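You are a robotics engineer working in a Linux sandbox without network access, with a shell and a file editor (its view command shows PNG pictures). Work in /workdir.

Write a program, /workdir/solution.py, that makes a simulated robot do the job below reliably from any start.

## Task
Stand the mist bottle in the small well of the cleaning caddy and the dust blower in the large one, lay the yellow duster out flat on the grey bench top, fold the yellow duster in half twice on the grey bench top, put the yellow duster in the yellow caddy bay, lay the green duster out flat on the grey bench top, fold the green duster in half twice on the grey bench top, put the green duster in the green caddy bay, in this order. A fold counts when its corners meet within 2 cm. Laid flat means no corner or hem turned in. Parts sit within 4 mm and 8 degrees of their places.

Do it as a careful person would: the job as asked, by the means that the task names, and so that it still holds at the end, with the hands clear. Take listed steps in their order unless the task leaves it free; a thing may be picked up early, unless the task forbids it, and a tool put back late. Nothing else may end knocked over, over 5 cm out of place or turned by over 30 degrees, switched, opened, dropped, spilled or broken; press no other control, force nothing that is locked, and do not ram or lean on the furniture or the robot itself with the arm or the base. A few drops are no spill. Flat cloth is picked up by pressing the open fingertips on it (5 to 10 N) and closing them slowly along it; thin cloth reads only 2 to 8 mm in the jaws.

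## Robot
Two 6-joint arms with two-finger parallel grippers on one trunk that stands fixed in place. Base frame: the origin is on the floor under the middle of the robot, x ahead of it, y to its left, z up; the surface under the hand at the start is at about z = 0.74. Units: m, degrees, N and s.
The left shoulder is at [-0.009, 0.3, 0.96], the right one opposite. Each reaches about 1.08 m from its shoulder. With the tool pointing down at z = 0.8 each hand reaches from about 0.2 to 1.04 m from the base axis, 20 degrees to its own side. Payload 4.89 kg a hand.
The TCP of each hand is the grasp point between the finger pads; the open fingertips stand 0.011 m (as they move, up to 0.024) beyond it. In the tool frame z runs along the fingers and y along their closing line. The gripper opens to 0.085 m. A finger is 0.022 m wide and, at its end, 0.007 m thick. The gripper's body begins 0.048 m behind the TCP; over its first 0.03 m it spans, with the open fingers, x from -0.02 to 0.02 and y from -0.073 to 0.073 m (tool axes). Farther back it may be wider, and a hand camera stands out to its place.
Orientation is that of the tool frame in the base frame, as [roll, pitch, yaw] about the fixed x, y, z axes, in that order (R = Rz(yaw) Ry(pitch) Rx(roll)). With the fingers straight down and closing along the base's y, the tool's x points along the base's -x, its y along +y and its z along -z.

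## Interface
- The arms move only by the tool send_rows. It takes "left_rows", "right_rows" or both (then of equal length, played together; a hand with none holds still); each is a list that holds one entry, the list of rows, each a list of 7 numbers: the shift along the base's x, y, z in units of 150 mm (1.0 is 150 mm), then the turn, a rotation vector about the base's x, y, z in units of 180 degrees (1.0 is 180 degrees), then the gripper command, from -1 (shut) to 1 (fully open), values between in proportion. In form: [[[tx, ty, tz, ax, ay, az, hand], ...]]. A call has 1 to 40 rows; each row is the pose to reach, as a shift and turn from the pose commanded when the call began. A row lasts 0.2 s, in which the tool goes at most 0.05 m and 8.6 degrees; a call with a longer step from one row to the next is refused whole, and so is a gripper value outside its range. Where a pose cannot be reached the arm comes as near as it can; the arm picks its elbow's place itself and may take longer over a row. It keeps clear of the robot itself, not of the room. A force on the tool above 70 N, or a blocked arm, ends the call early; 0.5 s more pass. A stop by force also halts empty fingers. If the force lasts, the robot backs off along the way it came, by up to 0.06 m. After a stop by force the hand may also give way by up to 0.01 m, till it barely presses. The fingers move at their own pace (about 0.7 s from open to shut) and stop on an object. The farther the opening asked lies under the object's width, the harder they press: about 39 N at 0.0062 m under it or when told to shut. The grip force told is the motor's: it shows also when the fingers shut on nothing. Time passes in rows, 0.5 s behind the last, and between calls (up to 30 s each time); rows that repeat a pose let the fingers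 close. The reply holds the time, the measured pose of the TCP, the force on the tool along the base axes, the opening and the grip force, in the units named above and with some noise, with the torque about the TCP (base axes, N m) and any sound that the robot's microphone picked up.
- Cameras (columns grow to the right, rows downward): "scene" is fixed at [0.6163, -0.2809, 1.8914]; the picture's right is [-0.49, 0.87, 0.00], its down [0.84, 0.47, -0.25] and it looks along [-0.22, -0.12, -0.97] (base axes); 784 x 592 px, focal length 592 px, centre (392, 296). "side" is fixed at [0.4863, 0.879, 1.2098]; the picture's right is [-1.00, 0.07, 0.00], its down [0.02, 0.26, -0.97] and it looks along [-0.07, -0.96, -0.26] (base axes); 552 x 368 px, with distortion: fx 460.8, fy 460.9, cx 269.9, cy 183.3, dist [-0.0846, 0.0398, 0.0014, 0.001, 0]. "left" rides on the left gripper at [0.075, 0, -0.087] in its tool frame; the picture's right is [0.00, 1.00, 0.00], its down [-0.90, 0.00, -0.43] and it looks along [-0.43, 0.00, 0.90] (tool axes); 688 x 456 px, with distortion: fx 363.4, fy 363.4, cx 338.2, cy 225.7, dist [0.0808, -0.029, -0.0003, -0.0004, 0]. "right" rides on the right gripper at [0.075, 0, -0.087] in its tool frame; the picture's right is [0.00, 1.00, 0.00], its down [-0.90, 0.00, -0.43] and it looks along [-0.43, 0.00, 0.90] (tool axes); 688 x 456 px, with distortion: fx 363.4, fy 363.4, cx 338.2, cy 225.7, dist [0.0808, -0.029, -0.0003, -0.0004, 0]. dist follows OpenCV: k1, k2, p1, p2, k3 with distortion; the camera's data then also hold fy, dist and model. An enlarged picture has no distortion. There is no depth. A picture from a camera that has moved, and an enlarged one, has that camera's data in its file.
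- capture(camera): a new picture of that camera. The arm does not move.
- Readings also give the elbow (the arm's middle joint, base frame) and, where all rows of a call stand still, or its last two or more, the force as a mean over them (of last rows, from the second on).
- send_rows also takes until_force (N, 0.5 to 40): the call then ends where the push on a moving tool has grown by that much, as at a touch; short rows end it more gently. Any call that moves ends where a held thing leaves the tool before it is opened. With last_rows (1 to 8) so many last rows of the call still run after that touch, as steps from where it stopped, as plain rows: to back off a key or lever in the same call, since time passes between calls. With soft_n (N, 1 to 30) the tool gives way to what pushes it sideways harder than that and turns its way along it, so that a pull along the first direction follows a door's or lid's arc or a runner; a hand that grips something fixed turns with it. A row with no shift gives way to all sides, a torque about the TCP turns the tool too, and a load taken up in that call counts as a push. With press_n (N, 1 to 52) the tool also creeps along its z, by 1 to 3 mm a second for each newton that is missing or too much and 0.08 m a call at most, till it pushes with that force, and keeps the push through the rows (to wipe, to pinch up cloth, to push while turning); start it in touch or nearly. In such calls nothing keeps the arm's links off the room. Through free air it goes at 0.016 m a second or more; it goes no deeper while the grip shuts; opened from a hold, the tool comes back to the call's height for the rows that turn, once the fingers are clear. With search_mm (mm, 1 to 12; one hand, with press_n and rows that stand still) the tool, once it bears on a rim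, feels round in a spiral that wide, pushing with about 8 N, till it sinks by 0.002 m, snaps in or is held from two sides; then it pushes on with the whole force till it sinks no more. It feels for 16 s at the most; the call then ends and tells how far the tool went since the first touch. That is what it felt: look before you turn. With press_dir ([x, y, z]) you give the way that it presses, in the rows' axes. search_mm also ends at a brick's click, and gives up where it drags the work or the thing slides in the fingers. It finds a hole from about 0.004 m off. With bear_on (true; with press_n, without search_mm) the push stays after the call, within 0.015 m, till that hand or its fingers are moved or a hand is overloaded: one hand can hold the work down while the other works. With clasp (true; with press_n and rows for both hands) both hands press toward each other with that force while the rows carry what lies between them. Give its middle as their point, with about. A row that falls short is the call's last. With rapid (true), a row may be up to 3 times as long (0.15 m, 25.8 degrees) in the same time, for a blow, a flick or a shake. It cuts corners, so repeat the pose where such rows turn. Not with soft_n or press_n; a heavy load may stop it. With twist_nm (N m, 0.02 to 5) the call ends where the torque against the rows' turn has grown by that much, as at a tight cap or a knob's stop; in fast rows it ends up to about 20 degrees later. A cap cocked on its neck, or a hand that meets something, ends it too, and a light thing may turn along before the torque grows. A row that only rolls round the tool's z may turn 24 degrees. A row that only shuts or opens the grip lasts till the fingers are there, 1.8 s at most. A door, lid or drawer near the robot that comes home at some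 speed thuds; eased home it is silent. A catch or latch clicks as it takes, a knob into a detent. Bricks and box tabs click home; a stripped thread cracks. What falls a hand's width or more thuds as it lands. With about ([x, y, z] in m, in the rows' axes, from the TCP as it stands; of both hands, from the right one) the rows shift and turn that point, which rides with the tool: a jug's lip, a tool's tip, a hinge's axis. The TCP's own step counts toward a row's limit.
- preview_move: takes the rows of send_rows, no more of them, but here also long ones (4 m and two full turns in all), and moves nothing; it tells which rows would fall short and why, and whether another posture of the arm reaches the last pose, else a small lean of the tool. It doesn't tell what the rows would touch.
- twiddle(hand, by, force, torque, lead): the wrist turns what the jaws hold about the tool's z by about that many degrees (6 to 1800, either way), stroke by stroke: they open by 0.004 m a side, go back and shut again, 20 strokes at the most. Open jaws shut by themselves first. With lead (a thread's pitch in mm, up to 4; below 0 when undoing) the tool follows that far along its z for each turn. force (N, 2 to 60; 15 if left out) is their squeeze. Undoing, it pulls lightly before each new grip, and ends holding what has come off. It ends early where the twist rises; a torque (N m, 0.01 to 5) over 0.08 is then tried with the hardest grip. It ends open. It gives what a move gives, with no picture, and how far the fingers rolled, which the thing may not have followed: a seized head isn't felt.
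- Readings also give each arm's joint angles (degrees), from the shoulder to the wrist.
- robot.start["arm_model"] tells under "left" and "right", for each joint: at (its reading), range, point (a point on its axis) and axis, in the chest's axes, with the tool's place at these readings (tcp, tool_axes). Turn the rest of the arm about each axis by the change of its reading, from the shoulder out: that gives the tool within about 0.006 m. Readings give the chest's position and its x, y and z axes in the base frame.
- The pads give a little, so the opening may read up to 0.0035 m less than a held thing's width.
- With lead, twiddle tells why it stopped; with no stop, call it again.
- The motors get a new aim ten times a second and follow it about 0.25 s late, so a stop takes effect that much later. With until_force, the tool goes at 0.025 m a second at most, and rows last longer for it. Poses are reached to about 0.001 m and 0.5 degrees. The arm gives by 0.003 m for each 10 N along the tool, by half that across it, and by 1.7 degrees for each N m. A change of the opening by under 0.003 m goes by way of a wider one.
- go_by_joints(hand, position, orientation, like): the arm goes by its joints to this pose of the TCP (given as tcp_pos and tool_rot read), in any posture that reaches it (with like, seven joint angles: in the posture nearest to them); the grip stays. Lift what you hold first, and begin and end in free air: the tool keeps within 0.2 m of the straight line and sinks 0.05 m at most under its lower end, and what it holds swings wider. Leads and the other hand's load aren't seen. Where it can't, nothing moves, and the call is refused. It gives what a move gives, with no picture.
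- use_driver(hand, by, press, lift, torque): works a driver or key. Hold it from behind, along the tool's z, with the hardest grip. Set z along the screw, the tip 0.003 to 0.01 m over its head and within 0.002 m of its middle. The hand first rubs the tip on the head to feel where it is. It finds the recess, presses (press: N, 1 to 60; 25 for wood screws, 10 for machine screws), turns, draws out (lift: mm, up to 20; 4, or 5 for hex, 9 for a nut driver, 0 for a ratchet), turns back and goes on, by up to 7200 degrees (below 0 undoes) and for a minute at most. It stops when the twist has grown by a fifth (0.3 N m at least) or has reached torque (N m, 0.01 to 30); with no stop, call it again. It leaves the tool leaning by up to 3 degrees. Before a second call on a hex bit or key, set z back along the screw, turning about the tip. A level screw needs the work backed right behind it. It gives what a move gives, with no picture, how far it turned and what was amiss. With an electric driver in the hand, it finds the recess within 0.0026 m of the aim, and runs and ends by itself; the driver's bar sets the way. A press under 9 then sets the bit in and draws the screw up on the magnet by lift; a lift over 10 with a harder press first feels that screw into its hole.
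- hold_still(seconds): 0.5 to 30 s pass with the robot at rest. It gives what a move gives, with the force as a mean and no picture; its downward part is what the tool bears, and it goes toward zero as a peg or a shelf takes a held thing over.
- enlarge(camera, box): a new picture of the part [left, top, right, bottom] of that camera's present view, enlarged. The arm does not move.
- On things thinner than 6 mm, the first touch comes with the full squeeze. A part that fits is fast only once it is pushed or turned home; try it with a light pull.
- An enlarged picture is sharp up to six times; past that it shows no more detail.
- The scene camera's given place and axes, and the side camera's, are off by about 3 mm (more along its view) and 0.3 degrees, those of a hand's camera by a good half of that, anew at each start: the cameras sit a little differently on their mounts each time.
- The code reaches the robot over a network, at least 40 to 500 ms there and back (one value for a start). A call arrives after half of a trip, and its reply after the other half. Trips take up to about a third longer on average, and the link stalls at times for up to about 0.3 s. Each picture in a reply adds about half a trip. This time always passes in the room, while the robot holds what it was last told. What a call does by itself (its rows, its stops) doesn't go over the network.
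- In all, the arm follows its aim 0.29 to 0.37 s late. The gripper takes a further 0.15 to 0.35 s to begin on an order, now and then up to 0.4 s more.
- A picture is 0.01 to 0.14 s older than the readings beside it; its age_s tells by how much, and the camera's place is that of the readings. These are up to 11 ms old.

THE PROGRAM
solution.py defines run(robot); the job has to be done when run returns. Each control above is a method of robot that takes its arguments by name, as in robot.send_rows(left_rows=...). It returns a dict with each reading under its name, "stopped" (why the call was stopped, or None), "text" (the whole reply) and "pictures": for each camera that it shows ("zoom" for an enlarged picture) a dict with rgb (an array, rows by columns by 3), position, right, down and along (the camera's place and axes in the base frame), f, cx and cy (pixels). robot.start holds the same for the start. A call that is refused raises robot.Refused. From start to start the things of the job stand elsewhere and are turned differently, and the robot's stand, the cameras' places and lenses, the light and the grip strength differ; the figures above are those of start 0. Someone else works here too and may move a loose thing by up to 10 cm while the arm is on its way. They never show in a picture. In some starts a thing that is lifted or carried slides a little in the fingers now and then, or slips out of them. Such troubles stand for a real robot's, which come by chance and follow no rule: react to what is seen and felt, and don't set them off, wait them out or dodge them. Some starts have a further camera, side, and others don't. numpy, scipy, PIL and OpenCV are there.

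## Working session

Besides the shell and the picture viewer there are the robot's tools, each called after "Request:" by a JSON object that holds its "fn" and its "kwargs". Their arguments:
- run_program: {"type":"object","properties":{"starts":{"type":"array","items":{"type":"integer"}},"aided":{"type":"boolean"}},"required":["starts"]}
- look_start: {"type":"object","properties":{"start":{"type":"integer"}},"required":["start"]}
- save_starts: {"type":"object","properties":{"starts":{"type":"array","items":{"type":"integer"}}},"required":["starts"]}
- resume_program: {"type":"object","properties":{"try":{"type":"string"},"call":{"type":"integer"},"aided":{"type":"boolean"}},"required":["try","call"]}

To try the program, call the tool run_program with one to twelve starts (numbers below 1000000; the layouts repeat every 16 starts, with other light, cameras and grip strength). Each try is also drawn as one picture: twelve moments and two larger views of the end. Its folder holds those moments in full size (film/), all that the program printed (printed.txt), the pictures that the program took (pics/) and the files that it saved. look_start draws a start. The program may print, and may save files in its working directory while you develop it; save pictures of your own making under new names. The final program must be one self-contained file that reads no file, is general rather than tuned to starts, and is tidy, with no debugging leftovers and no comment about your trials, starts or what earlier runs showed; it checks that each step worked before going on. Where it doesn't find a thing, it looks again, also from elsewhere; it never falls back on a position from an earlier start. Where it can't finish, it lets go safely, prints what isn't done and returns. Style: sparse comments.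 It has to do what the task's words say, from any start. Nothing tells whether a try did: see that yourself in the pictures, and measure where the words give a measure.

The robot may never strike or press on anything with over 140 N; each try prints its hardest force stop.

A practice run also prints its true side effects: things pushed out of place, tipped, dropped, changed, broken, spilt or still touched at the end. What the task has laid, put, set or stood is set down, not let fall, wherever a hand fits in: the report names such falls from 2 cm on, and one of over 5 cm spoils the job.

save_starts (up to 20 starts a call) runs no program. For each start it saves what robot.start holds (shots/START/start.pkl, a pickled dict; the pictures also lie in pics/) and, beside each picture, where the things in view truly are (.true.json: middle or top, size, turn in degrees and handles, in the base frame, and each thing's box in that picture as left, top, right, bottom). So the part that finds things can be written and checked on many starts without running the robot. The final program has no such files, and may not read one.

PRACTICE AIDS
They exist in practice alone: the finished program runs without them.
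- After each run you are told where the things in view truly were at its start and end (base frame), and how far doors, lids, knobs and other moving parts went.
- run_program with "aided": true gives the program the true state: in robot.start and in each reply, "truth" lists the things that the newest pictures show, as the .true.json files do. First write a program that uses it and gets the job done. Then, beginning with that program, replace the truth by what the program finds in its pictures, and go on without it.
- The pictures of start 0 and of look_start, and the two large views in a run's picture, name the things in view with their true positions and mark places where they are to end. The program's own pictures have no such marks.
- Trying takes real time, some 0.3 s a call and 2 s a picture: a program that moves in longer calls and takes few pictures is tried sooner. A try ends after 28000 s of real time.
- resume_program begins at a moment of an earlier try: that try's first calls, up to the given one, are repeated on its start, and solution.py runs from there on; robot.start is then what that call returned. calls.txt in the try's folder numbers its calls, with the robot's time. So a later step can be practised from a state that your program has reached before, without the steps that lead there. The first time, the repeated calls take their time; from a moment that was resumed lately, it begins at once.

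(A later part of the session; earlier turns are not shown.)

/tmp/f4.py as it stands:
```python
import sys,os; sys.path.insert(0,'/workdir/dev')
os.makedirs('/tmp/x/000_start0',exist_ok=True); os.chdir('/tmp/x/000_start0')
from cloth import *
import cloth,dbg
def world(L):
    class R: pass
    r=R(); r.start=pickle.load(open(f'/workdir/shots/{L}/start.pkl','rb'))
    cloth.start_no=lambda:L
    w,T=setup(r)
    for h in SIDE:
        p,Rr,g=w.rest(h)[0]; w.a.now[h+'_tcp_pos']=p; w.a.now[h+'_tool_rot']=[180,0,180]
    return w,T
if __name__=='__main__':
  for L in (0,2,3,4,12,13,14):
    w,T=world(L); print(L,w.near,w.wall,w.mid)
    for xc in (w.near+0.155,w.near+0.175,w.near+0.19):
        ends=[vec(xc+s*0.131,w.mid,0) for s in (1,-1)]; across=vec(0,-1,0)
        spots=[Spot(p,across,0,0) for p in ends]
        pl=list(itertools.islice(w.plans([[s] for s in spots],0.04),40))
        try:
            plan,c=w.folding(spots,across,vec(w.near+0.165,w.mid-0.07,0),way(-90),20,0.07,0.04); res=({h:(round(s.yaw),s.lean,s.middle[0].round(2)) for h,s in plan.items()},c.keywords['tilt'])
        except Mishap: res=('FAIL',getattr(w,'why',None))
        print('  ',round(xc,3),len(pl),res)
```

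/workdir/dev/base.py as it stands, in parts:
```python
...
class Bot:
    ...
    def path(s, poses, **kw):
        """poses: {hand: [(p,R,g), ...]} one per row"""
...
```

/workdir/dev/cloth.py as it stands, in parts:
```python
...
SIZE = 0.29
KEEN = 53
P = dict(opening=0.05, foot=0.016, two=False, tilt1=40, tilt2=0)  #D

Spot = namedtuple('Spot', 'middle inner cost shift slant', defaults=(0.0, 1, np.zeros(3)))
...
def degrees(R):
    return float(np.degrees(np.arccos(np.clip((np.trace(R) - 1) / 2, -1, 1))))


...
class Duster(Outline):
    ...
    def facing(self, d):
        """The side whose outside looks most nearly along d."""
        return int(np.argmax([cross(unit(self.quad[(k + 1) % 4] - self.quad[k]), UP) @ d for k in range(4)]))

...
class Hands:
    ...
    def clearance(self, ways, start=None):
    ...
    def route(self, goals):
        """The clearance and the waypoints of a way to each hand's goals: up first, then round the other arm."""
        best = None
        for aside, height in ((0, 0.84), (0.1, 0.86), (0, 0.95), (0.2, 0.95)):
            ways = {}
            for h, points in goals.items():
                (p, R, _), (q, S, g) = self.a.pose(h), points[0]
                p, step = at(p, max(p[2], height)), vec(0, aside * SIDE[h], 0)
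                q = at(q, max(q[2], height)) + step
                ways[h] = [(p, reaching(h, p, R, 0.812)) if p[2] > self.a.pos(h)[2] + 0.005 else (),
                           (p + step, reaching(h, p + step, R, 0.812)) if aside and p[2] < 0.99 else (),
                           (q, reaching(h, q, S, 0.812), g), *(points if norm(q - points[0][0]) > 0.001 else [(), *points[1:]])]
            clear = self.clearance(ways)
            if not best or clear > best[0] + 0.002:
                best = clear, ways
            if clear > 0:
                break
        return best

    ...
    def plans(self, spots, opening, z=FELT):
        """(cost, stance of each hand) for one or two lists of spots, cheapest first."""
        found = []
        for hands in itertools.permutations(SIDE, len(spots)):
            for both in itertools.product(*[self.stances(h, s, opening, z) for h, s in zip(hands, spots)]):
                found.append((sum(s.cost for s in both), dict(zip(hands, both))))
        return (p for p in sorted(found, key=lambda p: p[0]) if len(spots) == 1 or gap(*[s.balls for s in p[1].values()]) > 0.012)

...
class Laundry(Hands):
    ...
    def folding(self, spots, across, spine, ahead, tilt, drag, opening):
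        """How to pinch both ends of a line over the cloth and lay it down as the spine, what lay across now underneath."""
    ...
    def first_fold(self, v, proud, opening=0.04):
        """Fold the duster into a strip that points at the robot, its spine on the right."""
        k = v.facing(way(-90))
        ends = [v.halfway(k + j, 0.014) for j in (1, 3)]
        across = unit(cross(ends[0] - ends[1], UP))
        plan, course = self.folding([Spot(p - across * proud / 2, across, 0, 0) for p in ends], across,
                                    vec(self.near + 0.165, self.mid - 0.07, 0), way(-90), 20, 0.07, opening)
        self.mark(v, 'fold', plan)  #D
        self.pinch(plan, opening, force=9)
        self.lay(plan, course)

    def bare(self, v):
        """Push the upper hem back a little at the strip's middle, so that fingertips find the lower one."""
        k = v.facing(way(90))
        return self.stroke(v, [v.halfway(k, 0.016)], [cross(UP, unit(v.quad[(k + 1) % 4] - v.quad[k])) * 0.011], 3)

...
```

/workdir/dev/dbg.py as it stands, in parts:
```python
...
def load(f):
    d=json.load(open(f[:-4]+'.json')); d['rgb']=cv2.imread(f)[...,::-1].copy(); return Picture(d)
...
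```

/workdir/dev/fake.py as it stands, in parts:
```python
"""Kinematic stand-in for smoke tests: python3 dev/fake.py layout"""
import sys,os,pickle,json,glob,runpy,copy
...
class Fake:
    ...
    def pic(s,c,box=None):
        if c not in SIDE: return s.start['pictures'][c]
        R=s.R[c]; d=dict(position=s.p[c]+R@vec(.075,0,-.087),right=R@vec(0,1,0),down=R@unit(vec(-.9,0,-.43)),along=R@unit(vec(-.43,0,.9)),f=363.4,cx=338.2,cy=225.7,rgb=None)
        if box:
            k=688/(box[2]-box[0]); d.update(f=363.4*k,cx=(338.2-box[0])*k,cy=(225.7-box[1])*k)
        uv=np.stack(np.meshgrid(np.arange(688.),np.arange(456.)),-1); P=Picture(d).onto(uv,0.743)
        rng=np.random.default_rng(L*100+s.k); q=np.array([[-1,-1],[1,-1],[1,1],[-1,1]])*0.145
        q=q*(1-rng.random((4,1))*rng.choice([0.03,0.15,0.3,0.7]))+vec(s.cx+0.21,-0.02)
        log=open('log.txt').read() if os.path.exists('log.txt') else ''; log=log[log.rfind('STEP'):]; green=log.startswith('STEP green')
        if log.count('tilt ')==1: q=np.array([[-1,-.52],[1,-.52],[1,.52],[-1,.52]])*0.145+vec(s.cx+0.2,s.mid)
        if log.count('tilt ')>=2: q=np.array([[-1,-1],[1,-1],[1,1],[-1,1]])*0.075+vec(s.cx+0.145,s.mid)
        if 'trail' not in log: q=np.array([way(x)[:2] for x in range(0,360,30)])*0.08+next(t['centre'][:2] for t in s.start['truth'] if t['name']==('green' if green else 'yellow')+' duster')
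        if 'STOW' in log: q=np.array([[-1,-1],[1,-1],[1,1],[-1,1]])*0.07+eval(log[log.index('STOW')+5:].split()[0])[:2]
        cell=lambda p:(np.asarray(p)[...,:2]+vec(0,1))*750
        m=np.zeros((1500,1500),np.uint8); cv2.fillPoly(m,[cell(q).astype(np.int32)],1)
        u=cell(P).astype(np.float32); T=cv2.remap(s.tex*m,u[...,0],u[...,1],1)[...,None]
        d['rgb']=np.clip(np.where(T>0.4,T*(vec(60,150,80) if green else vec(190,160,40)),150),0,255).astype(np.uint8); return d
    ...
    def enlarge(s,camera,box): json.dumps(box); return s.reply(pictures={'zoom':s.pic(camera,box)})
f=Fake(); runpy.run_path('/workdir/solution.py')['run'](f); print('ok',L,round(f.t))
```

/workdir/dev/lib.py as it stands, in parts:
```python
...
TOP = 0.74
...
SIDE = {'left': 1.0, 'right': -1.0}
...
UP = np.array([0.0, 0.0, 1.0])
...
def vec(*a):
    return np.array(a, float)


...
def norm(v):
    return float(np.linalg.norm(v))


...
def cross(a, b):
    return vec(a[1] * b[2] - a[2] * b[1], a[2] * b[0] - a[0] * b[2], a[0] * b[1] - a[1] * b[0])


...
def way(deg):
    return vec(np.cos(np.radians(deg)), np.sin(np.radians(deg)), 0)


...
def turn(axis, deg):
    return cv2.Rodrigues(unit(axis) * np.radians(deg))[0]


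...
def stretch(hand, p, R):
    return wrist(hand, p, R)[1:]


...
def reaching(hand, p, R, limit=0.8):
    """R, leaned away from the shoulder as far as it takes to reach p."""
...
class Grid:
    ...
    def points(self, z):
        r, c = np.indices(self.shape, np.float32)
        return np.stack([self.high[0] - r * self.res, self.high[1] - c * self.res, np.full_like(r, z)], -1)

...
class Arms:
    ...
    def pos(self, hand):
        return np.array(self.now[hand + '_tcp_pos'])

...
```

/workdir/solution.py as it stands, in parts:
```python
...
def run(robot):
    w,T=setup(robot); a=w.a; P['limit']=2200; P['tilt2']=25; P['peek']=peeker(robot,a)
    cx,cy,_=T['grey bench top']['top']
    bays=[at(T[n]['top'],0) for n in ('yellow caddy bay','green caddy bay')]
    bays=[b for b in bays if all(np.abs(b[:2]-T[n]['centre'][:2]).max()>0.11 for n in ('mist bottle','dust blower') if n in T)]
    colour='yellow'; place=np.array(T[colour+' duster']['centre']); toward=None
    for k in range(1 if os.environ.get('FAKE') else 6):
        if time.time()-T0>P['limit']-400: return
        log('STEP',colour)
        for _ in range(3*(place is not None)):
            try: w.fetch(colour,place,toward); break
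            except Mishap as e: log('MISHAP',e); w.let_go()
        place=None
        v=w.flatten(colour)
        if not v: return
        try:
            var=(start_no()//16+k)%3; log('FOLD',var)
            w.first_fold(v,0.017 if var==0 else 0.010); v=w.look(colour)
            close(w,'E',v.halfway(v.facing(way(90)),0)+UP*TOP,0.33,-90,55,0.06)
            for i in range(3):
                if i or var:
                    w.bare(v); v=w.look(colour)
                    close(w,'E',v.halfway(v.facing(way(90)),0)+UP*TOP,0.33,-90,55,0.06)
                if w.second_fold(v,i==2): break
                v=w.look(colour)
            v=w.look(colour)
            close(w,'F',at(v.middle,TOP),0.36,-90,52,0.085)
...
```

```bash
cd /workdir; cat > /tmp/f5.py <<'EOF'
import sys; sys.path.insert(0,'/tmp')
from f4 import *
P['tilt2']=25
for L in (0,2,3,4,12,13,14):
    w,T=world(L); print(L,w.near,w.wall,w.mid)
    for phi in (0,10,18,26):
        xc=w.near+0.18
        ends=[vec(xc,w.mid+s*0.131,0) for s in (1,-1)]; across=vec(1,0,0)
        spots=[Spot(p,across,0,0) for p in ends]
        ahead=way(phi-90); c=vec(w.near+0.172,w.mid,0)
        try:
            plan,co=w.folding(spots,across,c+ahead*0.07,ahead,20,0.07,0.04); st=co(plan)
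            res=({h:(round(s.yaw),s.lean) for h,s in plan.items()},co.keywords['tilt'],round(w.clearance({h:[s[h] for s in st] for h in plan},st[0]),3),[[round(np.degrees(np.arccos(-s[h][1][2,2]))) for s in st] for h in SIDE])
        except Mishap: res=('FAIL',np.round(w.why[0],3))
        u=ahead; spine,edge=c+u*0.075,c-u*0.075; across=cross(u,UP)
        spots = [Spot(spine - u * 0.009, across, 0, 0, -u * 0.13), Spot(edge + u * 0.013, across, 0, 0, u * 0.33)]
        try:
            plan,co=w.folding(spots,across,vec(w.near+0.04,w.mid,0),way(180),25,0.07,0.04); res2=({h:(round(s.yaw),s.lean) for h,s in plan.items()},co.keywords['tilt'])
        except Mishap: res2=('FAIL',np.round(w.why[0],3))
        print('  ',phi,res,res2)
EOF
python3 /tmp/f5.py
```

```text
0 0.683 1.038 0.0
   0 ('FAIL', array([-0.003,  0.022,  0.033,  0.221])) ({'right': (-270, 16), 'left': (-270, -24)}, 25)
   10 ({'left': (90, 0), 'right': (90, 16)}, 20, 0.002, [[0, 4, 10, 14, 38, 50], [16, 16, 16, 16, 22, 25]]) ({'right': (-80, -24), 'left': (-260, -24)}, 25)
   18 ({'left': (-90, 0), 'right': (90, 0)}, 20, 0.006, [[0, 0, 4, 10, 37, 48], [0, 0, 0, 4, 16, 20]]) ({'right': (-72, -24), 'left': (-252, -24)}, 25)
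   26 ({'left': (-90, 0), 'right': (90, 0)}, 20, 0.015, [[0, 0, 0, 4, 31, 42], [0, 0, 0, 4, 16, 20]]) ({'right': (-64, -24), 'left': (-244, -24)}, 25)
2 0.633 0.988 0.0
   0 ({'left': (90, 0), 'right': (90, 8)}, 12.0, 0.002, [[0, 0, 6, 9, 23, 28], [8, 8, 8, 8, 12, 14]]) ({'right': (-90, -8), 'left': (-90, 24)}, 25)
   10 ({'left': (90, 0), 'right': (90, 0)}, 20, 0.001, [[0, 0, 0, 4, 24, 31], [0, 0, 0, 4, 16, 20]]) ({'right': (-80, -8), 'left': (-80, 24)}, 25)
   18 ({'left': (90, 0), 'right': (90, 0)}, 20, 0.007, [[0, 0, 0, 4, 22, 29], [0, 0, 0, 4, 16, 20]]) ({'right': (-72, -8), 'left': (-72, 24)}, 25)
   26 ({'left': (90, 0), 'right': (90, 0)}, 20, 0.023, [[0, 0, 0, 4, 18, 25], [0, 0, 0, 4, 16, 20]]) ({'right': (-64, -8), 'left': (-64, 24)}, 25)
3 0.683 1.038 -0.047000000000000014
   0 ('FAIL', array([ 0.012, -0.02 ,  0.021,  0.242])) ({'right': (-270, 8), 'left': (-270, -24)}, 25)
   10 ('FAIL', array([ 0.058, -0.018,  0.024,  0.236])) ({'right': (-260, 8), 'left': (-260, -24)}, 25)
   18 ({'left': (-90, 8), 'right': (90, 0)}, 20, 0.008, [[8, 8, 9, 13, 43, 43], [0, 0, 0, 4, 16, 20]]) ({'right': (-252, 8), 'left': (-252, -24)}, 25)
   26 ({'left': (-90, 0), 'right': (90, 0)}, 20, 0.004, [[0, 0, 2, 8, 40, 45], [0, 0, 0, 4, 16, 20]]) ({'right': (-244, 8), 'left': (-244, -24)}, 25)
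4 0.683 1.038 0.0
   0 ('FAIL', array([-0.003,  0.022,  0.033,  0.221])) ({'right': (-270, 16), 'left': (-270, -24)}, 25)
   10 ({'left': (90, 0), 'right': (90, 16)}, 20, 0.002, [[0, 4, 10, 14, 38, 50], [16, 16, 16, 16, 22, 25]]) ({'right': (-80, -24), 'left': (-260, -24)}, 25)
   18 ({'left': (-90, 0), 'right': (90, 0)}, 20, 0.006, [[0, 0, 4, 10, 37, 48], [0, 0, 0, 4, 16, 20]]) ({'right': (-72, -24), 'left': (-252, -24)}, 25)
   26 ({'left': (-90, 0), 'right': (90, 0)}, 20, 0.015, [[0, 0, 0, 4, 31, 42], [0, 0, 0, 4, 16, 20]]) ({'right': (-64, -24), 'left': (-244, -24)}, 25)
12 0.633 0.988 0.0
   0 ({'left': (90, 0), 'right': (90, 8)}, 12.0, 0.002, [[0, 0, 6, 9, 23, 28], [8, 8, 8, 8, 12, 14]]) ({'right': (-270, 8), 'left': (-270, -24)}, 15.0)
   10 ({'left': (90, 0), 'right': (90, 0)}, 20, 0.013, [[0, 0, 0, 4, 24, 31], [0, 0, 0, 4, 16, 20]]) ({'right': (-80, -8), 'left': (-80, 24)}, 15.0)
   18 ({'left': (90, 0), 'right': (90, 0)}, 20, 0.013, [[0, 0, 0, 4, 22, 29], [0, 0, 0, 4, 16, 20]]) ({'right': (-72, -8), 'left': (-72, 24)}, 15.0)
   26 ({'left': (90, 0), 'right': (90, 0)}, 20, 0.023, [[0, 0, 0, 4, 18, 25], [0, 0, 0, 4, 16, 20]]) ({'right': (-64, -8), 'left': (-64, 24)}, 15.0)
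13 0.683 1.038 -0.047000000000000014
   0 ('FAIL', array([ 0.012, -0.02 ,  0.021,  0.242])) ({'right': (-270, 8), 'left': (-270, -24)}, 25)
   10 ('FAIL', array([ 0.058, -0.018,  0.024,  0.236])) ({'right': (-260, 8), 'left': (-260, -24)}, 25)
   18 ({'left': (-90, 8), 'right': (90, 0)}, 20, 0.008, [[8, 8, 9, 13, 43, 43], [0, 0, 0, 4, 16, 20]]) ({'right': (-252, 8), 'left': (-252, -24)}, 25)
   26 ({'left': (-90, 0), 'right': (90, 0)}, 20, 0.004, [[0, 0, 2, 8, 40, 45], [0, 0, 0, 4, 16, 20]]) ({'right': (-244, 8), 'left': (-244, -24)}, 25)
14 0.683 1.038 0.0
   0 ('FAIL', array([-0.003,  0.022,  0.033,  0.221])) ({'right': (-270, 16), 'left': (-270, -24)}, 25)
   10 ({'left': (90, 0), 'right': (90, 16)}, 20, 0.002, [[0, 4, 10, 14, 38, 50], [16, 16, 16, 16, 22, 25]]) ({'right': (-80, -24), 'left': (-260, -24)}, 25)
   18 ({'left': (-90, 0), 'right': (90, 0)}, 20, 0.006, [[0, 0, 4, 10, 37, 48], [0, 0, 0, 4, 16, 20]]) ({'right': (-72, -24), 'left': (-252, -24)}, 25)
   26 ({'left': (-90, 0), 'right': (90, 0)}, 20, 0.015, [[0, 0, 0, 4, 31, 42], [0, 0, 0, 4, 16, 20]]) ({'right': (-64, -24), 'left': (-244, -24)}, 25)
```

```bash
cd /workdir; python3 - <<'EOF'
s=open('dev/cloth.py').read()
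s=s.replace('''        """Fold the duster into a strip that points at the robot, its spine on the right."""
        k = v.facing(way(-90))''','''        """Fold the duster into a slanting strip, which both arms can reach, with the lower hem a little proud."""
        k = v.facing(way(0))''')
s=s.replace('''vec(self.near + 0.165, self.mid - 0.07, 0), way(-90), 20, 0.07, opening)''','''vec(self.near + 0.175, self.mid + 0.03, 0) + SKEW * 0.07, SKEW, 20, 0.07, opening)''')
s=s.replace("        k = v.facing(way(90))\n","        k = v.facing(-SKEW)\n").replace("        k = v.facing(way(-90))\n        spine, edge","        k = v.facing(SKEW)\n        spine, edge")
s=s.replace("KEEN = 53\n","KEEN = 53\nSKEW = way(-60)\n")
open('dev/cloth.py','w').write(s)
s=open('dev/fake.py').read()
s=s.replace("[-1,.52]])*0.145+vec(s.cx+0.2,s.mid)","[-1,.52]])@turn(UP,-30)[:2,:2]*0.145+vec(s.cx+0.21,s.mid+0.03)")
open('dev/fake.py','w').write(s)
s=open('solution.py').read()
s=s.replace("v.facing(way(90)),0)+UP*TOP,0.33,-90,55","v.facing(-SKEW),0)+UP*TOP,0.33,-60,55")
open('solution.py','w').write(s)
EOF
for L in 0 2 3 12 13; do python3 dev/fake.py $L 2>&1 | tail -8; grep -E "tilt |MISHAP|TIGHT|noview|cannot|stance" /tmp/fake/000_start$L/log.txt | cut -c1-200; done
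```

```text
ok 0 121
[87|10|c50] tilt 20 -0.101 {left:(89.9 0) right:(89.9 0)} (60 64 60 63)
[120|11|c68] MISHAP the fold is out of reach
ok 2 256
[151|17|c82] tilt 20 -0.08873 {left:(91.13 0) right:(91.13 0)} (61 61 61 64)
[183|21|c100] tilt 25 0.1247 {right:(-59.14 -8) left:(-59.14 24)} (31 40 31 40)
[223|24|c123] stance {left:(89.99 0)}
  far left [0.799 0.081 0.853] 0.634 179
  far left [0.761 0.03  0.874] 0.74 -179
ok 3 140
[30|6|c16] tilt 20 -0.1 {left:(-89.71 0) right:(90.29 0)} (60 69 60 63)
[64|8|c34] tilt 25 1.278 {right:(-238.9 8) left:(-238.9 -24)} (32 40 32 40)
[108|11|c57] stance {left:(89.99 0)}
ok 12 163
[64|10|c34] tilt 20 -0.0958 {left:(90.42 0) right:(90.42 0)} (60 60 60 63)
[97|14|c52] tilt 15 0.5204 {right:(-58.71 -8) left:(-58.71 24)} (31 35 31 35)
[136|16|c75] stance {left:(-89.99 0)}
  far left [0.8   0.081 0.853] 0.635 178
ok 13 207
[97|12|c52] tilt 20 -0.1 {left:(-89.29 0) right:(90.71 0)} (61 69 61 64)
[131|15|c70] tilt 25 1.268 {right:(-239.9 8) left:(-239.9 -24)} (31 39 31 39)
[175|18|c93] stance {left:(89.99 0)}
```

```bash
cd /workdir; tail -12 /tmp/fake/000_start0/log.txt | cut -c1-250; python3 -c "
import pickle
s=pickle.load(open('shots/0/start.pkl','rb'))
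for h in ('left','right'):
    print(h,[ (j['at'],j['range']) for j in s['arm_model'][h]['joints']] if 'joints' in s['arm_model'][h] else s['arm_model'][h])
"
cat > /tmp/f6.py <<'EOF'
import sys; sys.path.insert(0,'/tmp')
from f4 import *
for L in (0,3,4,13,14):
  w,T=world(L); print(L,w.near,w.wall,w.mid)
  for dx,dy in ((0.175,0.03),(0.175,0.0),(0.19,0.0),(0.19,0.03),(0.16,0.03),(0.175,-0.03)):
    out=[]
    for phi in (22,30,38,45):
        u=way(phi-90); c=vec(w.near+dx,w.mid+dy,0)
        spine,edge=c+u*0.075,c-u*0.075; across=cross(u,UP)
        spots = [Spot(spine - u * 0.009, across, 0, 0, -u * 0.13), Spot(edge + u * 0.013, across, 0, 0, u * 0.33)]
        n=len(list(w.plans([[s] for s in spots],0.04)))
        try:
            plan,co=w.folding(spots,across,vec(w.near+0.04,w.mid,0),way(180),25,0.07,0.04); res2=([s.lean for h,s in plan.items()],co.keywords['tilt'])
        except Mishap: res2=('FAIL',np.round(w.why[0],3))
        out.append((phi,n,res2))
    print('  ',dx,dy,out)
EOF
python3 /tmp/f6.py
```

```text
[87|10|c50] tilt 20 -0.101 {left:(89.9 0) right:(89.9 0)} (60 64 60 63)
[95|10|c54] pressed left [0.8485, 0.1091, 0.7698] [-180.0, 0.0, -90.1] F[0, 0, 0] w=0.04 ff=0
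[95|10|c54] pressed right [0.8479, -0.1503, 0.7697] [180.0, -0.0, -90.1] F[0, 0, 0] w=0.04 ff=0
[97|10|c55] pinched left [0.8485, 0.1091, 0.7698] [-180.0, 0.0, -90.1] F[0, 0, 0] w=0.0034 ff=40
[97|10|c55] pinched right [0.8479, -0.1503, 0.7697] [180.0, -0.0, -90.1] F[0, 0, 0] w=0.0034 ff=40
[101|10|c57] tauten 0.003 0
[101|10|c57] hung left [0.8484, 0.1106, 0.9187] [-180.0, 0.0, -90.1] F[0, 0, 0] w=0.0034 ff=40
[101|10|c57] hung right [0.848, -0.1519, 0.9187] [180.0, -0.0, -90.1] F[0, 0, 0] w=0.0034 ff=40
[109|10|c60] laid left [0.9928, 0.0354, 0.7713] [-156.7, 27.9, -138.8] F[0, 0, 0] w=0.0034 ff=40
[109|10|c60] laid right [0.7834, -0.1033, 0.7743] [160.0, -0.0, -150.0] F[0, 0, 0] w=0.0034 ff=40
[117|11|c66] look L05 right area 0.5178 sides [0.289,0.151,0.288,0.151] top 0.004387 wavy 0.002051 blunt [0.001,0.001,0.001,0.001] keen [75.,83.,70.,78.] corners (1 1 1 1)
[120|11|c68] MISHAP the fold is out of reach
left {'at': [29.89, 23.93, 0.0, 79.42, 103.35, 90.0, 29.91], 'range': [[-170.0, 170.0], [-95.0, 112.0], [0.0, 0.0], [2.0, 164.0], [-66.0, 273.0], [-170.0, 170.0], [-175.0, 175.0]], 'point': [[0.06, 0.42, 0.0], [-0.0088, 0.3004, 0.0], [-0.0088, 0.3004, 0.0], [0.206, 0.328, 0.3885], [0.5366, 0.1379, 0.298], [0.4733, 0.0278, 0.298], [0.56, -0.022, 0.198]], 'axis': [[0.0, 0.0, -1.0], [0.4984, 0.867, 0.0], [0.0, 0.0, 0.0], [0.4984, 0.867, 0.0], [-0.4984, -0.867, 0.0], [0.867, -0.4984, 0.0], [0.0, 0.0, 1.0]], 'slides': [False, False, False, False, False, False, False], 'tcp': [0.56, -0.022, 0.056], 'tool_axes': [[-1.0, -0.0004, 0.0], [-0.0004, 1.0, 0.0], [0.0, 0.0, -1.0]]}
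right {'at': [-44.13, -13.81, 0.0, 119.56, 105.85, 90.05, -44.2], 'range': [[-170.0, 170.0], [-95.0, 112.0], [0.0, 0.0], [2.0, 164.0], [-66.0, 273.0], [-170.0, 170.0], [-175.0, 175.0]], 'point': [[0.06, -0.42, 0.0], [0.1561, -0.321, 0.0], [0.1561, -0.321, 0.0], [-0.0079, -0.3444, 0.4127], [0.2629, -0.6071, 0.3063], [0.3513, -0.5159, 0.3063], [0.4231, -0.5857, 0.2064]], 'axis': [[0.0, 0.0, 1.0], [0.6963, 0.7177, 0.0], [0.0, 0.0, 0.0], [0.6963, 0.7177, 0.0], [-0.6963, -0.7177, 0.0], [-0.7177, 0.6963, -0.0016], [0.0005, -0.0018, -1.0]], 'slides': [False, False, False, False, False, False, False], 'tcp': [0.4232, -0.586, 0.0644], 'tool_axes': [[-1.0, -0.0011, -0.0005], [-0.0011, 1.0, -0.0018], [0.0005, -0.0018, -1.0]]}
0 0.683 1.038 0.0
   0.175 0.03 [(22, 45, ([-24, -24], 25)), (30, 0, ('FAIL', array([0.017, 0.057, 0.154, 0.012]))), (38, 0, ('FAIL', array([0.017, 0.057, 0.154, 0.012]))), (45, 0, ('FAIL', array([0.017, 0.057, 0.154, 0.012])))]
   0.175 0.0 [(22, 57, ([-24, -24], 25)), (30, 6, ([8, -24], 25)), (38, 0, ('FAIL', array([0.043, 0.071, 0.16 , 0.009]))), (45, 0, ('FAIL', array([0.043, 0.071, 0.16 , 0.009])))]
   0.19 0.0 [(22, 21, ([16, -24], 25)), (30, 0, ('FAIL', array([0.061, 0.055, 0.13 , 0.008]))), (38, 0, ('FAIL', array([0.061, 0.055, 0.13 , 0.008]))), (45, 0, ('FAIL', array([0.061, 0.055, 0.13 , 0.008])))]
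   0.19 0.03 [(22, 0, ('FAIL', array([0.061, 0.055, 0.13 , 0.008]))), (30, 0, ('FAIL', array([0.061, 0.055, 0.13 , 0.008]))), (38, 0, ('FAIL', array([0.061, 0.055, 0.13 , 0.008]))), (45, 0, ('FAIL', array([0.061, 0.055, 0.13 , 0.008])))]
   0.16 0.03 [(22, 57, ([-24, -24], 25)), (30, 2, ([8, -24], 25)), (38, 0, ('FAIL', array([0.043, 0.086, 0.185, 0.011]))), (45, 0, ('FAIL', array([0.043, 0.086, 0.185, 0.011])))]
   0.175 -0.03 [(22, 57, ([-24, -24], 25)), (30, 13, ([16, -24], 25)), (38, 0, ('FAIL', array([0.061, 0.053, 0.148, 0.012]))), (45, 0, ('FAIL', array([0.061, 0.053, 0.148, 0.012])))]
3 0.683 1.038 -0.047000000000000014
   0.175 0.03 [(22, 57, ([8, -24], 25)), (30, 9, ([8, -24], 25)), (38, 0, ('FAIL', array([0.043, 0.071, 0.154, 0.015]))), (45, 0, ('FAIL', array([0.043, 0.071, 0.154, 0.015])))]
   0.175 0.0 [(22, 37, ([8, -24], 25)), (30, 15, ([-24, -24], 25)), (38, 6, ([8, -24], 25)), (45, 0, ('FAIL', array([0.043, 0.052, 0.153, 0.01 ])))]
   0.19 0.0 [(22, 29, ([8, -24], 25)), (30, 6, ([8, -24], 25)), (38, 0, ('FAIL', array([0.043, 0.056, 0.128, 0.01 ]))), (45, 0, ('FAIL', array([0.043, 0.056, 0.128, 0.01 ])))]
   0.19 0.03 [(22, 33, ([8, -24], 25)), (30, 0, ('FAIL', array([0.043, 0.068, 0.124, 0.015]))), (38, 0, ('FAIL', array([0.043, 0.068, 0.124, 0.015]))), (45, 0, ('FAIL', array([0.043, 0.068, 0.124, 0.015])))]
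   0.16 0.03 [(22, 57, ([8, -24], 25)), (30, 9, ([-24, -24], 25)), (38, 2, ([8, -24], 25)), (45, 0, ('FAIL', array([0.043, 0.067, 0.18 , 0.014])))]
   0.175 -0.03 [(22, 37, ([8, -24], 25)), (30, 21, ([-24, -24], 25)), (38, 6, ([8, -24], 25)), (45, 6, ([8, -24], 25))]
4 0.683 1.038 0.0
   0.175 0.03 [(22, 45, ([-24, -24], 25)), (30, 0, ('FAIL', array([0.017, 0.057, 0.154, 0.012]))), (38, 0, ('FAIL', array([0.017, 0.057, 0.154, 0.012]))), (45, 0, ('FAIL', array([0.017, 0.057, 0.154, 0.012])))]
   0.175 0.0 [(22, 57, ([-24, -24], 25)), (30, 6, ([8, -24], 25)), (38, 0, ('FAIL', array([0.043, 0.071, 0.16 , 0.009]))), (45, 0, ('FAIL', array([0.043, 0.071, 0.16 , 0.009])))]
   0.19 0.0 [(22, 21, ([16, -24], 25)), (30, 0, ('FAIL', array([0.061, 0.055, 0.13 , 0.008]))), (38, 0, ('FAIL', array([0.061, 0.055, 0.13 , 0.008]))), (45, 0, ('FAIL', array([0.061, 0.055, 0.13 , 0.008])))]
   0.19 0.03 [(22, 0, ('FAIL', array([0.061, 0.055, 0.13 , 0.008]))), (30, 0, ('FAIL', array([0.061, 0.055, 0.13 , 0.008]))), (38, 0, ('FAIL', array([0.061, 0.055, 0.13 , 0.008]))), (45, 0, ('FAIL', array([0.061, 0.055, 0.13 , 0.008])))]
   0.16 0.03 [(22, 57, ([-24, -24], 25)), (30, 2, ([8, -24], 25)), (38, 0, ('FAIL', array([0.043, 0.086, 0.185, 0.011]))), (45, 0, ('FAIL', array([0.043, 0.086, 0.185, 0.011])))]
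   0.175 -0.03 [(22, 57, ([-24, -24], 25)), (30, 13, ([16, -24], 25)), (38, 0, ('FAIL', array([0.061, 0.053, 0.148, 0.012]))), (45, 0, ('FAIL', array([0.061, 0.053, 0.148, 0.012])))]
13 0.683 1.038 -0.047000000000000014
   0.175 0.03 [(22, 57, ([8, -24], 25)), (30, 9, ([8, -24], 25)), (38, 0, ('FAIL', array([0.043, 0.071, 0.154, 0.015]))), (45, 0, ('FAIL', array([0.043, 0.071, 0.154, 0.015])))]
   0.175 0.0 [(22, 37, ([8, -24], 25)), (30, 15, ([-24, -24], 25)), (38, 6, ([8, -24], 25)), (45, 0, ('FAIL', array([0.043, 0.052, 0.153, 0.01 ])))]
   0.19 0.0 [(22, 29, ([8, -24], 25)), (30, 6, ([8, -24], 25)), (38, 0, ('FAIL', array([0.043, 0.056, 0.128, 0.01 ]))), (45, 0, ('FAIL', array([0.043, 0.056, 0.128, 0.01 ])))]
   0.19 0.03 [(22, 33, ([8, -24], 25)), (30, 0, ('FAIL', array([0.043, 0.068, 0.124, 0.015]))), (38, 0, ('FAIL', array([0.043, 0.068, 0.124, 0.015]))), (45, 0, ('FAIL', array([0.043, 0.068, 0.124, 0.015])))]
   0.16 0.03 [(22, 57, ([8, -24], 25)), (30, 9, ([-24, -24], 25)), (38, 2, ([8, -24], 25)), (45, 0, ('FAIL', array([0.043, 0.067, 0.18 , 0.014])))]
   0.175 -0.03 [(22, 37, ([8, -24], 25)), (30, 21, ([-24, -24], 25)), (38, 6, ([8, -24], 25)), (45, 6, ([8, -24], 25))]
14 0.683 1.038 0.0
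   0.175 0.03 [(22, 45, ([-24, -24], 25)), (30, 0, ('FAIL', array([0.017, 0.057, 0.154, 0.012]))), (38, 0, ('FAIL', array([0.017, 0.057, 0.154, 0.012]))), (45, 0, ('FAIL', array([0.017, 0.057, 0.154, 0.012])))]
   0.175 0.0 [(22, 57, ([-24, -24], 25)), (30, 6, ([8, -24], 25)), (38, 0, ('FAIL', array([0.043, 0.071, 0.16 , 0.009]))), (45, 0, ('FAIL', array([0.043, 0.071, 0.16 , 0.009])))]
   0.19 0.0 [(22, 21, ([16, -24], 25)), (30, 0, ('FAIL', array([0.061, 0.055, 0.13 , 0.008]))), (38, 0, ('FAIL', array([0.061, 0.055, 0.13 , 0.008]))), (45, 0, ('FAIL', array([0.061, 0.055, 0.13 , 0.008])))]
   0.19 0.03 [(22, 0, ('FAIL', array([0.061, 0.055, 0.13 , 0.008]))), (30, 0, ('FAIL', array([0.061, 0.055, 0.13 , 0.008]))), (38, 0, ('FAIL', array([0.061, 0.055, 0.13 , 0.008]))), (45, 0, ('FAIL', array([0.061, 0.055, 0.13 , 0.008])))]
   0.16 0.03 [(22, 57, ([-24, -24], 25)), (30, 2, ([8, -24], 25)), (38, 0, ('FAIL', array([0.043, 0.086, 0.185, 0.011]))), (45, 0, ('FAIL', array([0.043, 0.086, 0.185, 0.011])))]
   0.175 -0.03 [(22, 57, ([-24, -24], 25)), (30, 13, ([16, -24], 25)), (38, 0, ('FAIL', array([0.061, 0.053, 0.148, 0.012]))), (45, 0, ('FAIL', array([0.061, 0.053, 0.148, 0.012])))]
```

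```bash
cd /workdir; cat > /tmp/f6.py <<'EOF'
import sys; sys.path.insert(0,'/tmp')
from f4 import *
for L in (0,3,4,12):
  w,T=world(L); print(L,w.near,w.wall,w.mid)
  for phi,dx,dy in ((18,0.168,0.01),(18,0.168,0.03),(20,0.168,0.02),(15,0.168,0.04),(20,0.165,0.0)):
    out=[]
    for xc,rot in ((0.16,5),(0.19,-5),(0.18,0)):
        ends=[vec(w.near+xc,w.mid,0)+way(90+rot)*s*0.131 for s in (1,-1)]; across=way(rot)
        ahead=way(phi-90); c=vec(w.near+dx,w.mid+dy,0)
        try:
            plan,co=w.folding([Spot(p,across,0,0) for p in ends],across,c+ahead*0.07,ahead,20,0.07,0.04); st=co(plan)
            out.append(([s.lean for s in plan.values()],co.keywords['tilt'],round(np.degrees(np.arccos(-st[-1]['left'][1][2,2])))))
        except Mishap: out.append('FAIL')
    for ex,ey,ea in ((0,0,0),(0.015,0.02,4),(0.015,-0.02,-4),(-0.01,0.02,4)):
        u=way(phi-90+ea); c=vec(w.near+dx+ex,w.mid+dy+ey,0)
        spine,edge=c+u*0.075,c-u*0.075; across=cross(u,UP)
        spots = [Spot(spine - u * 0.009, across, 0, 0, -u * 0.13), Spot(edge + u * 0.013, across, 0, 0, u * 0.33)]
        try:
            plan,co=w.folding(spots,across,vec(w.near+0.04,w.mid,0),way(180),25,0.07,0.04); res2=([s.lean for h,s in plan.items()],co.keywords['tilt'])
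        except Mishap: res2='FAIL'
        out.append(res2)
    print('  ',phi,dx,dy,out)
EOF
python3 /tmp/f6.py
```

```text
0 0.683 1.038 0.0
   18 0.168 0.01 [([0, 0], 20, 44), ([0, 0], 20, 44), ([0, 0], 20, 44), ([-24, -24], 25), 'FAIL', ([-24, -24], 25), ([-24, -24], 25)]
   18 0.168 0.03 [([0, 0], 20, 39), ([0, 0], 20, 39), ([0, 0], 20, 39), ([-24, -24], 25), 'FAIL', ([-24, -24], 25), ([-24, -24], 25)]
   20 0.168 0.02 [([0, 0], 20, 40), ([0, 0], 20, 40), ([0, 0], 20, 40), ([-24, -24], 25), 'FAIL', ([-24, -24], 25), ([-24, -24], 25)]
   15 0.168 0.04 [([0, 0], 20, 38), ([0, 0], 20, 38), ([0, 0], 20, 38), ([-24, -24], 25), 'FAIL', ([-24, -24], 25), ([-24, -24], 25)]
   20 0.165 0.0 [([0, 0], 20, 43), ([0, 0], 20, 43), ([-8, 0], 20, 47), ([-24, -24], 25), ([8, -24], 25), ([-24, -24], 25), ([-24, -24], 25)]
3 0.683 1.038 -0.047000000000000014
   18 0.168 0.01 [([8, 0], 20, 41), ([-8, 0], 20, 41), ([8, 0], 20, 41), ([8, -24], 25), ([8, -24], 25), ([8, -24], 25), ([8, -24], 25)]
   18 0.168 0.03 [([-8, 0], 12.0, 47), ([0, 0], 12.0, 44), ([-8, 0], 12.0, 47), ([8, -24], 25), ([8, -24], 25), ([8, -24], 25), ([8, -24], 25)]
   20 0.168 0.02 [([0, 0], 20, 47), ([0, 0], 20, 47), ([0, 0], 20, 47), ([8, -24], 25), ([8, -24], 25), ([8, -24], 25), ([8, -24], 25)]
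   15 0.168 0.04 [([-8, 0], 12.0, 46), ([8, 0], 12.0, 46), ([-8, 0], 12.0, 46), ([8, -24], 25), ([8, -24], 25), ([8, -24], 25), ([8, -24], 25)]
   20 0.165 0.0 [([0, 0], 20, 46), ([0, 0], 20, 46), ([0, 0], 20, 46), ([8, -24], 25), ([8, -24], 25), ([8, -24], 25), ([8, -24], 25)]
4 0.683 1.038 0.0
   18 0.168 0.01 [([0, 0], 20, 44), ([0, 0], 20, 44), ([0, 0], 20, 44), ([-24, -24], 25), 'FAIL', ([-24, -24], 25), ([-24, -24], 25)]
   18 0.168 0.03 [([0, 0], 20, 39), ([0, 0], 20, 39), ([0, 0], 20, 39), ([-24, -24], 25), 'FAIL', ([-24, -24], 25), ([-24, -24], 25)]
   20 0.168 0.02 [([0, 0], 20, 40), ([0, 0], 20, 40), ([0, 0], 20, 40), ([-24, -24], 25), 'FAIL', ([-24, -24], 25), ([-24, -24], 25)]
   15 0.168 0.04 [([0, 0], 20, 38), ([0, 0], 20, 38), ([0, 0], 20, 38), ([-24, -24], 25), 'FAIL', ([-24, -24], 25), ([-24, -24], 25)]
   20 0.165 0.0 [([0, 0], 20, 43), ([0, 0], 20, 43), ([-8, 0], 20, 47), ([-24, -24], 25), ([8, -24], 25), ([-24, -24], 25), ([-24, -24], 25)]
12 0.633 0.988 0.0
   18 0.168 0.01 [([0, 0], 20, 26), ([0, 0], 20, 26), ([0, 0], 20, 26), ([-8, 24], 15.0), ([-8, 24], 15.0), ([-8, 24], 15.0), ([-8, 24], 15.0)]
   18 0.168 0.03 [([0, 0], 20, 24), ([0, 0], 20, 24), ([0, 0], 20, 24), ([-8, 24], 15.0), ([-8, 24], 15.0), ([-8, 24], 15.0), ([-8, 24], 15.0)]
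   20 0.168 0.02 [([0, 0], 20, 25), ([0, 0], 20, 25), ([0, 0], 20, 25), ([-8, 24], 15.0), ([-8, 24], 15.0), ([-8, 24], 15.0), ([-8, 24], 15.0)]
   15 0.168 0.04 [([0, 0], 20, 24), ([0, 0], 20, 24), ([0, 0], 20, 24), ([-8, 24], 15.0), ([-8, 24], 15.0), ([-8, 24], 15.0), ([-8, 24], 15.0)]
   20 0.165 0.0 [([0, 0], 20, 27), ([0, 0], 20, 27), ([0, 0], 20, 27), ([-8, 24], 15.0), ([-8, 24], 15.0), ([-8, 24], 15.0), ([-8, 24], 15.0)]
```

```bash
cd /workdir; python3 - <<'EOF'
s=open('dev/cloth.py').read()
s=s.replace("SKEW = way(-60)","SKEW = way(-71)").replace("vec(self.near + 0.175, self.mid + 0.03, 0) + SKEW","vec(self.near + 0.165, self.mid, 0) + SKEW")
old=s[s.index("                ways[h] = [(p, reaching(h, p, R, 0.812))"):s.index("            clear = self.clearance(ways)\n")]
new='''                roll, half = stretch(h, q, S)[1] - stretch(h, p, R)[1], (p + step + q) / 2
                ways[h] = [(p, reaching(h, p, R, 0.812)) if p[2] > self.a.pos(h)[2] + 0.005 else (),
                           (p + step, reaching(h, p + step, R, 0.812)) if aside and p[2] < 0.99 else (),
                           (half, reaching(h, half, R @ turn(UP, -SIDE[h] * roll / 2), 0.812), g) if abs(roll) > 140 else (),
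                           (q, reaching(h, q, S, 0.812), g), *(points if norm(q - points[0][0]) > 0.001 else [(), *points[1:]])]
'''
s=s.replace(old,new)
open('dev/cloth.py','w').write(s)
s=open('dev/fake.py').read()
s=s.replace("turn(UP,-30)[:2,:2]*0.145+vec(s.cx+0.21,s.mid+0.03)","turn(UP,-19)[:2,:2]*0.145+vec(s.cx+0.2,s.mid)")
open('dev/fake.py','w').write(s)
s=open('solution.py').read()
s=s.replace("0.33,-60,55","0.33,-71,55")
open('solution.py','w').write(s)
EOF
for L in 0 2 3 4 12 13 14; do python3 dev/fake.py $L 2>&1 | tail -8; grep -E "tilt |MISHAP|TIGHT|noview|cannot|stance" /tmp/fake/000_start$L/log.txt | cut -c1-200; done
```

```text
ok 0 192
[87|12|c50] tilt 20 0.03231 {left:(89.9 0) right:(89.9 0)} (71 76 71 73)
[120|15|c68] tilt 25 0.9667 {right:(-70.71 -24) left:(-250.7 -24)} (20 31 20 31)
[163|18|c91] stance {left:(-89.96 0)}
ok 2 257
[151|18|c82] tilt 20 -0.08873 {left:(91.13 0) right:(91.13 0)} (72 72 72 74)
[184|22|c100] tilt 25 0.2334 {right:(-70 -8) left:(-70 24)} (20 32 20 32)
[223|24|c123] stance {left:(90 0)}
ok 3 137
[30|6|c16] tilt 20 0.1667 {left:(-89.71 0) right:(90.29 0)} (71 78 71 74)
[64|10|c34] tilt 25 1.171 {right:(-249.6 8) left:(-249.6 -24)} (21 32 22 32)
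[108|13|c57] stance {left:(-89.98 0)}
ok 4 1671
ok 12 163
[64|8|c34] tilt 20 -0.0958 {left:(90.42 0) right:(90.42 0)} (71 71 71 74)
[97|11|c52] tilt 15 0.6332 {right:(-69.98 -8) left:(-69.98 24)} (20 25 20 25)
[136|13|c75] stance {left:(-89.99 0)}
ok 13 204
[97|11|c52] tilt 20 0.1667 {left:(-89.29 0) right:(90.71 0)} (72 78 72 74)
[131|15|c70] tilt 25 1.168 {right:(-249.9 8) left:(-249.9 -24)} (21 32 22 32)
[175|17|c93] stance {left:(-89.99 0)}
ok 14 298
[191|20|c114] tilt 20 0.03333 {left:(-89.77 -8) right:(90.23 0)} (71 75 71 74)
[225|23|c132] tilt 25 0.9667 {right:(-69.8 -24) left:(-249.8 -24)} (21 32 21 32)
[268|26|c155] stance {left:(-90 0)}
```

```bash
cd /workdir; sed -i "s/P\['limit'\]=2200/P['limit']=1900/" solution.py
```

```text
(no output)
```

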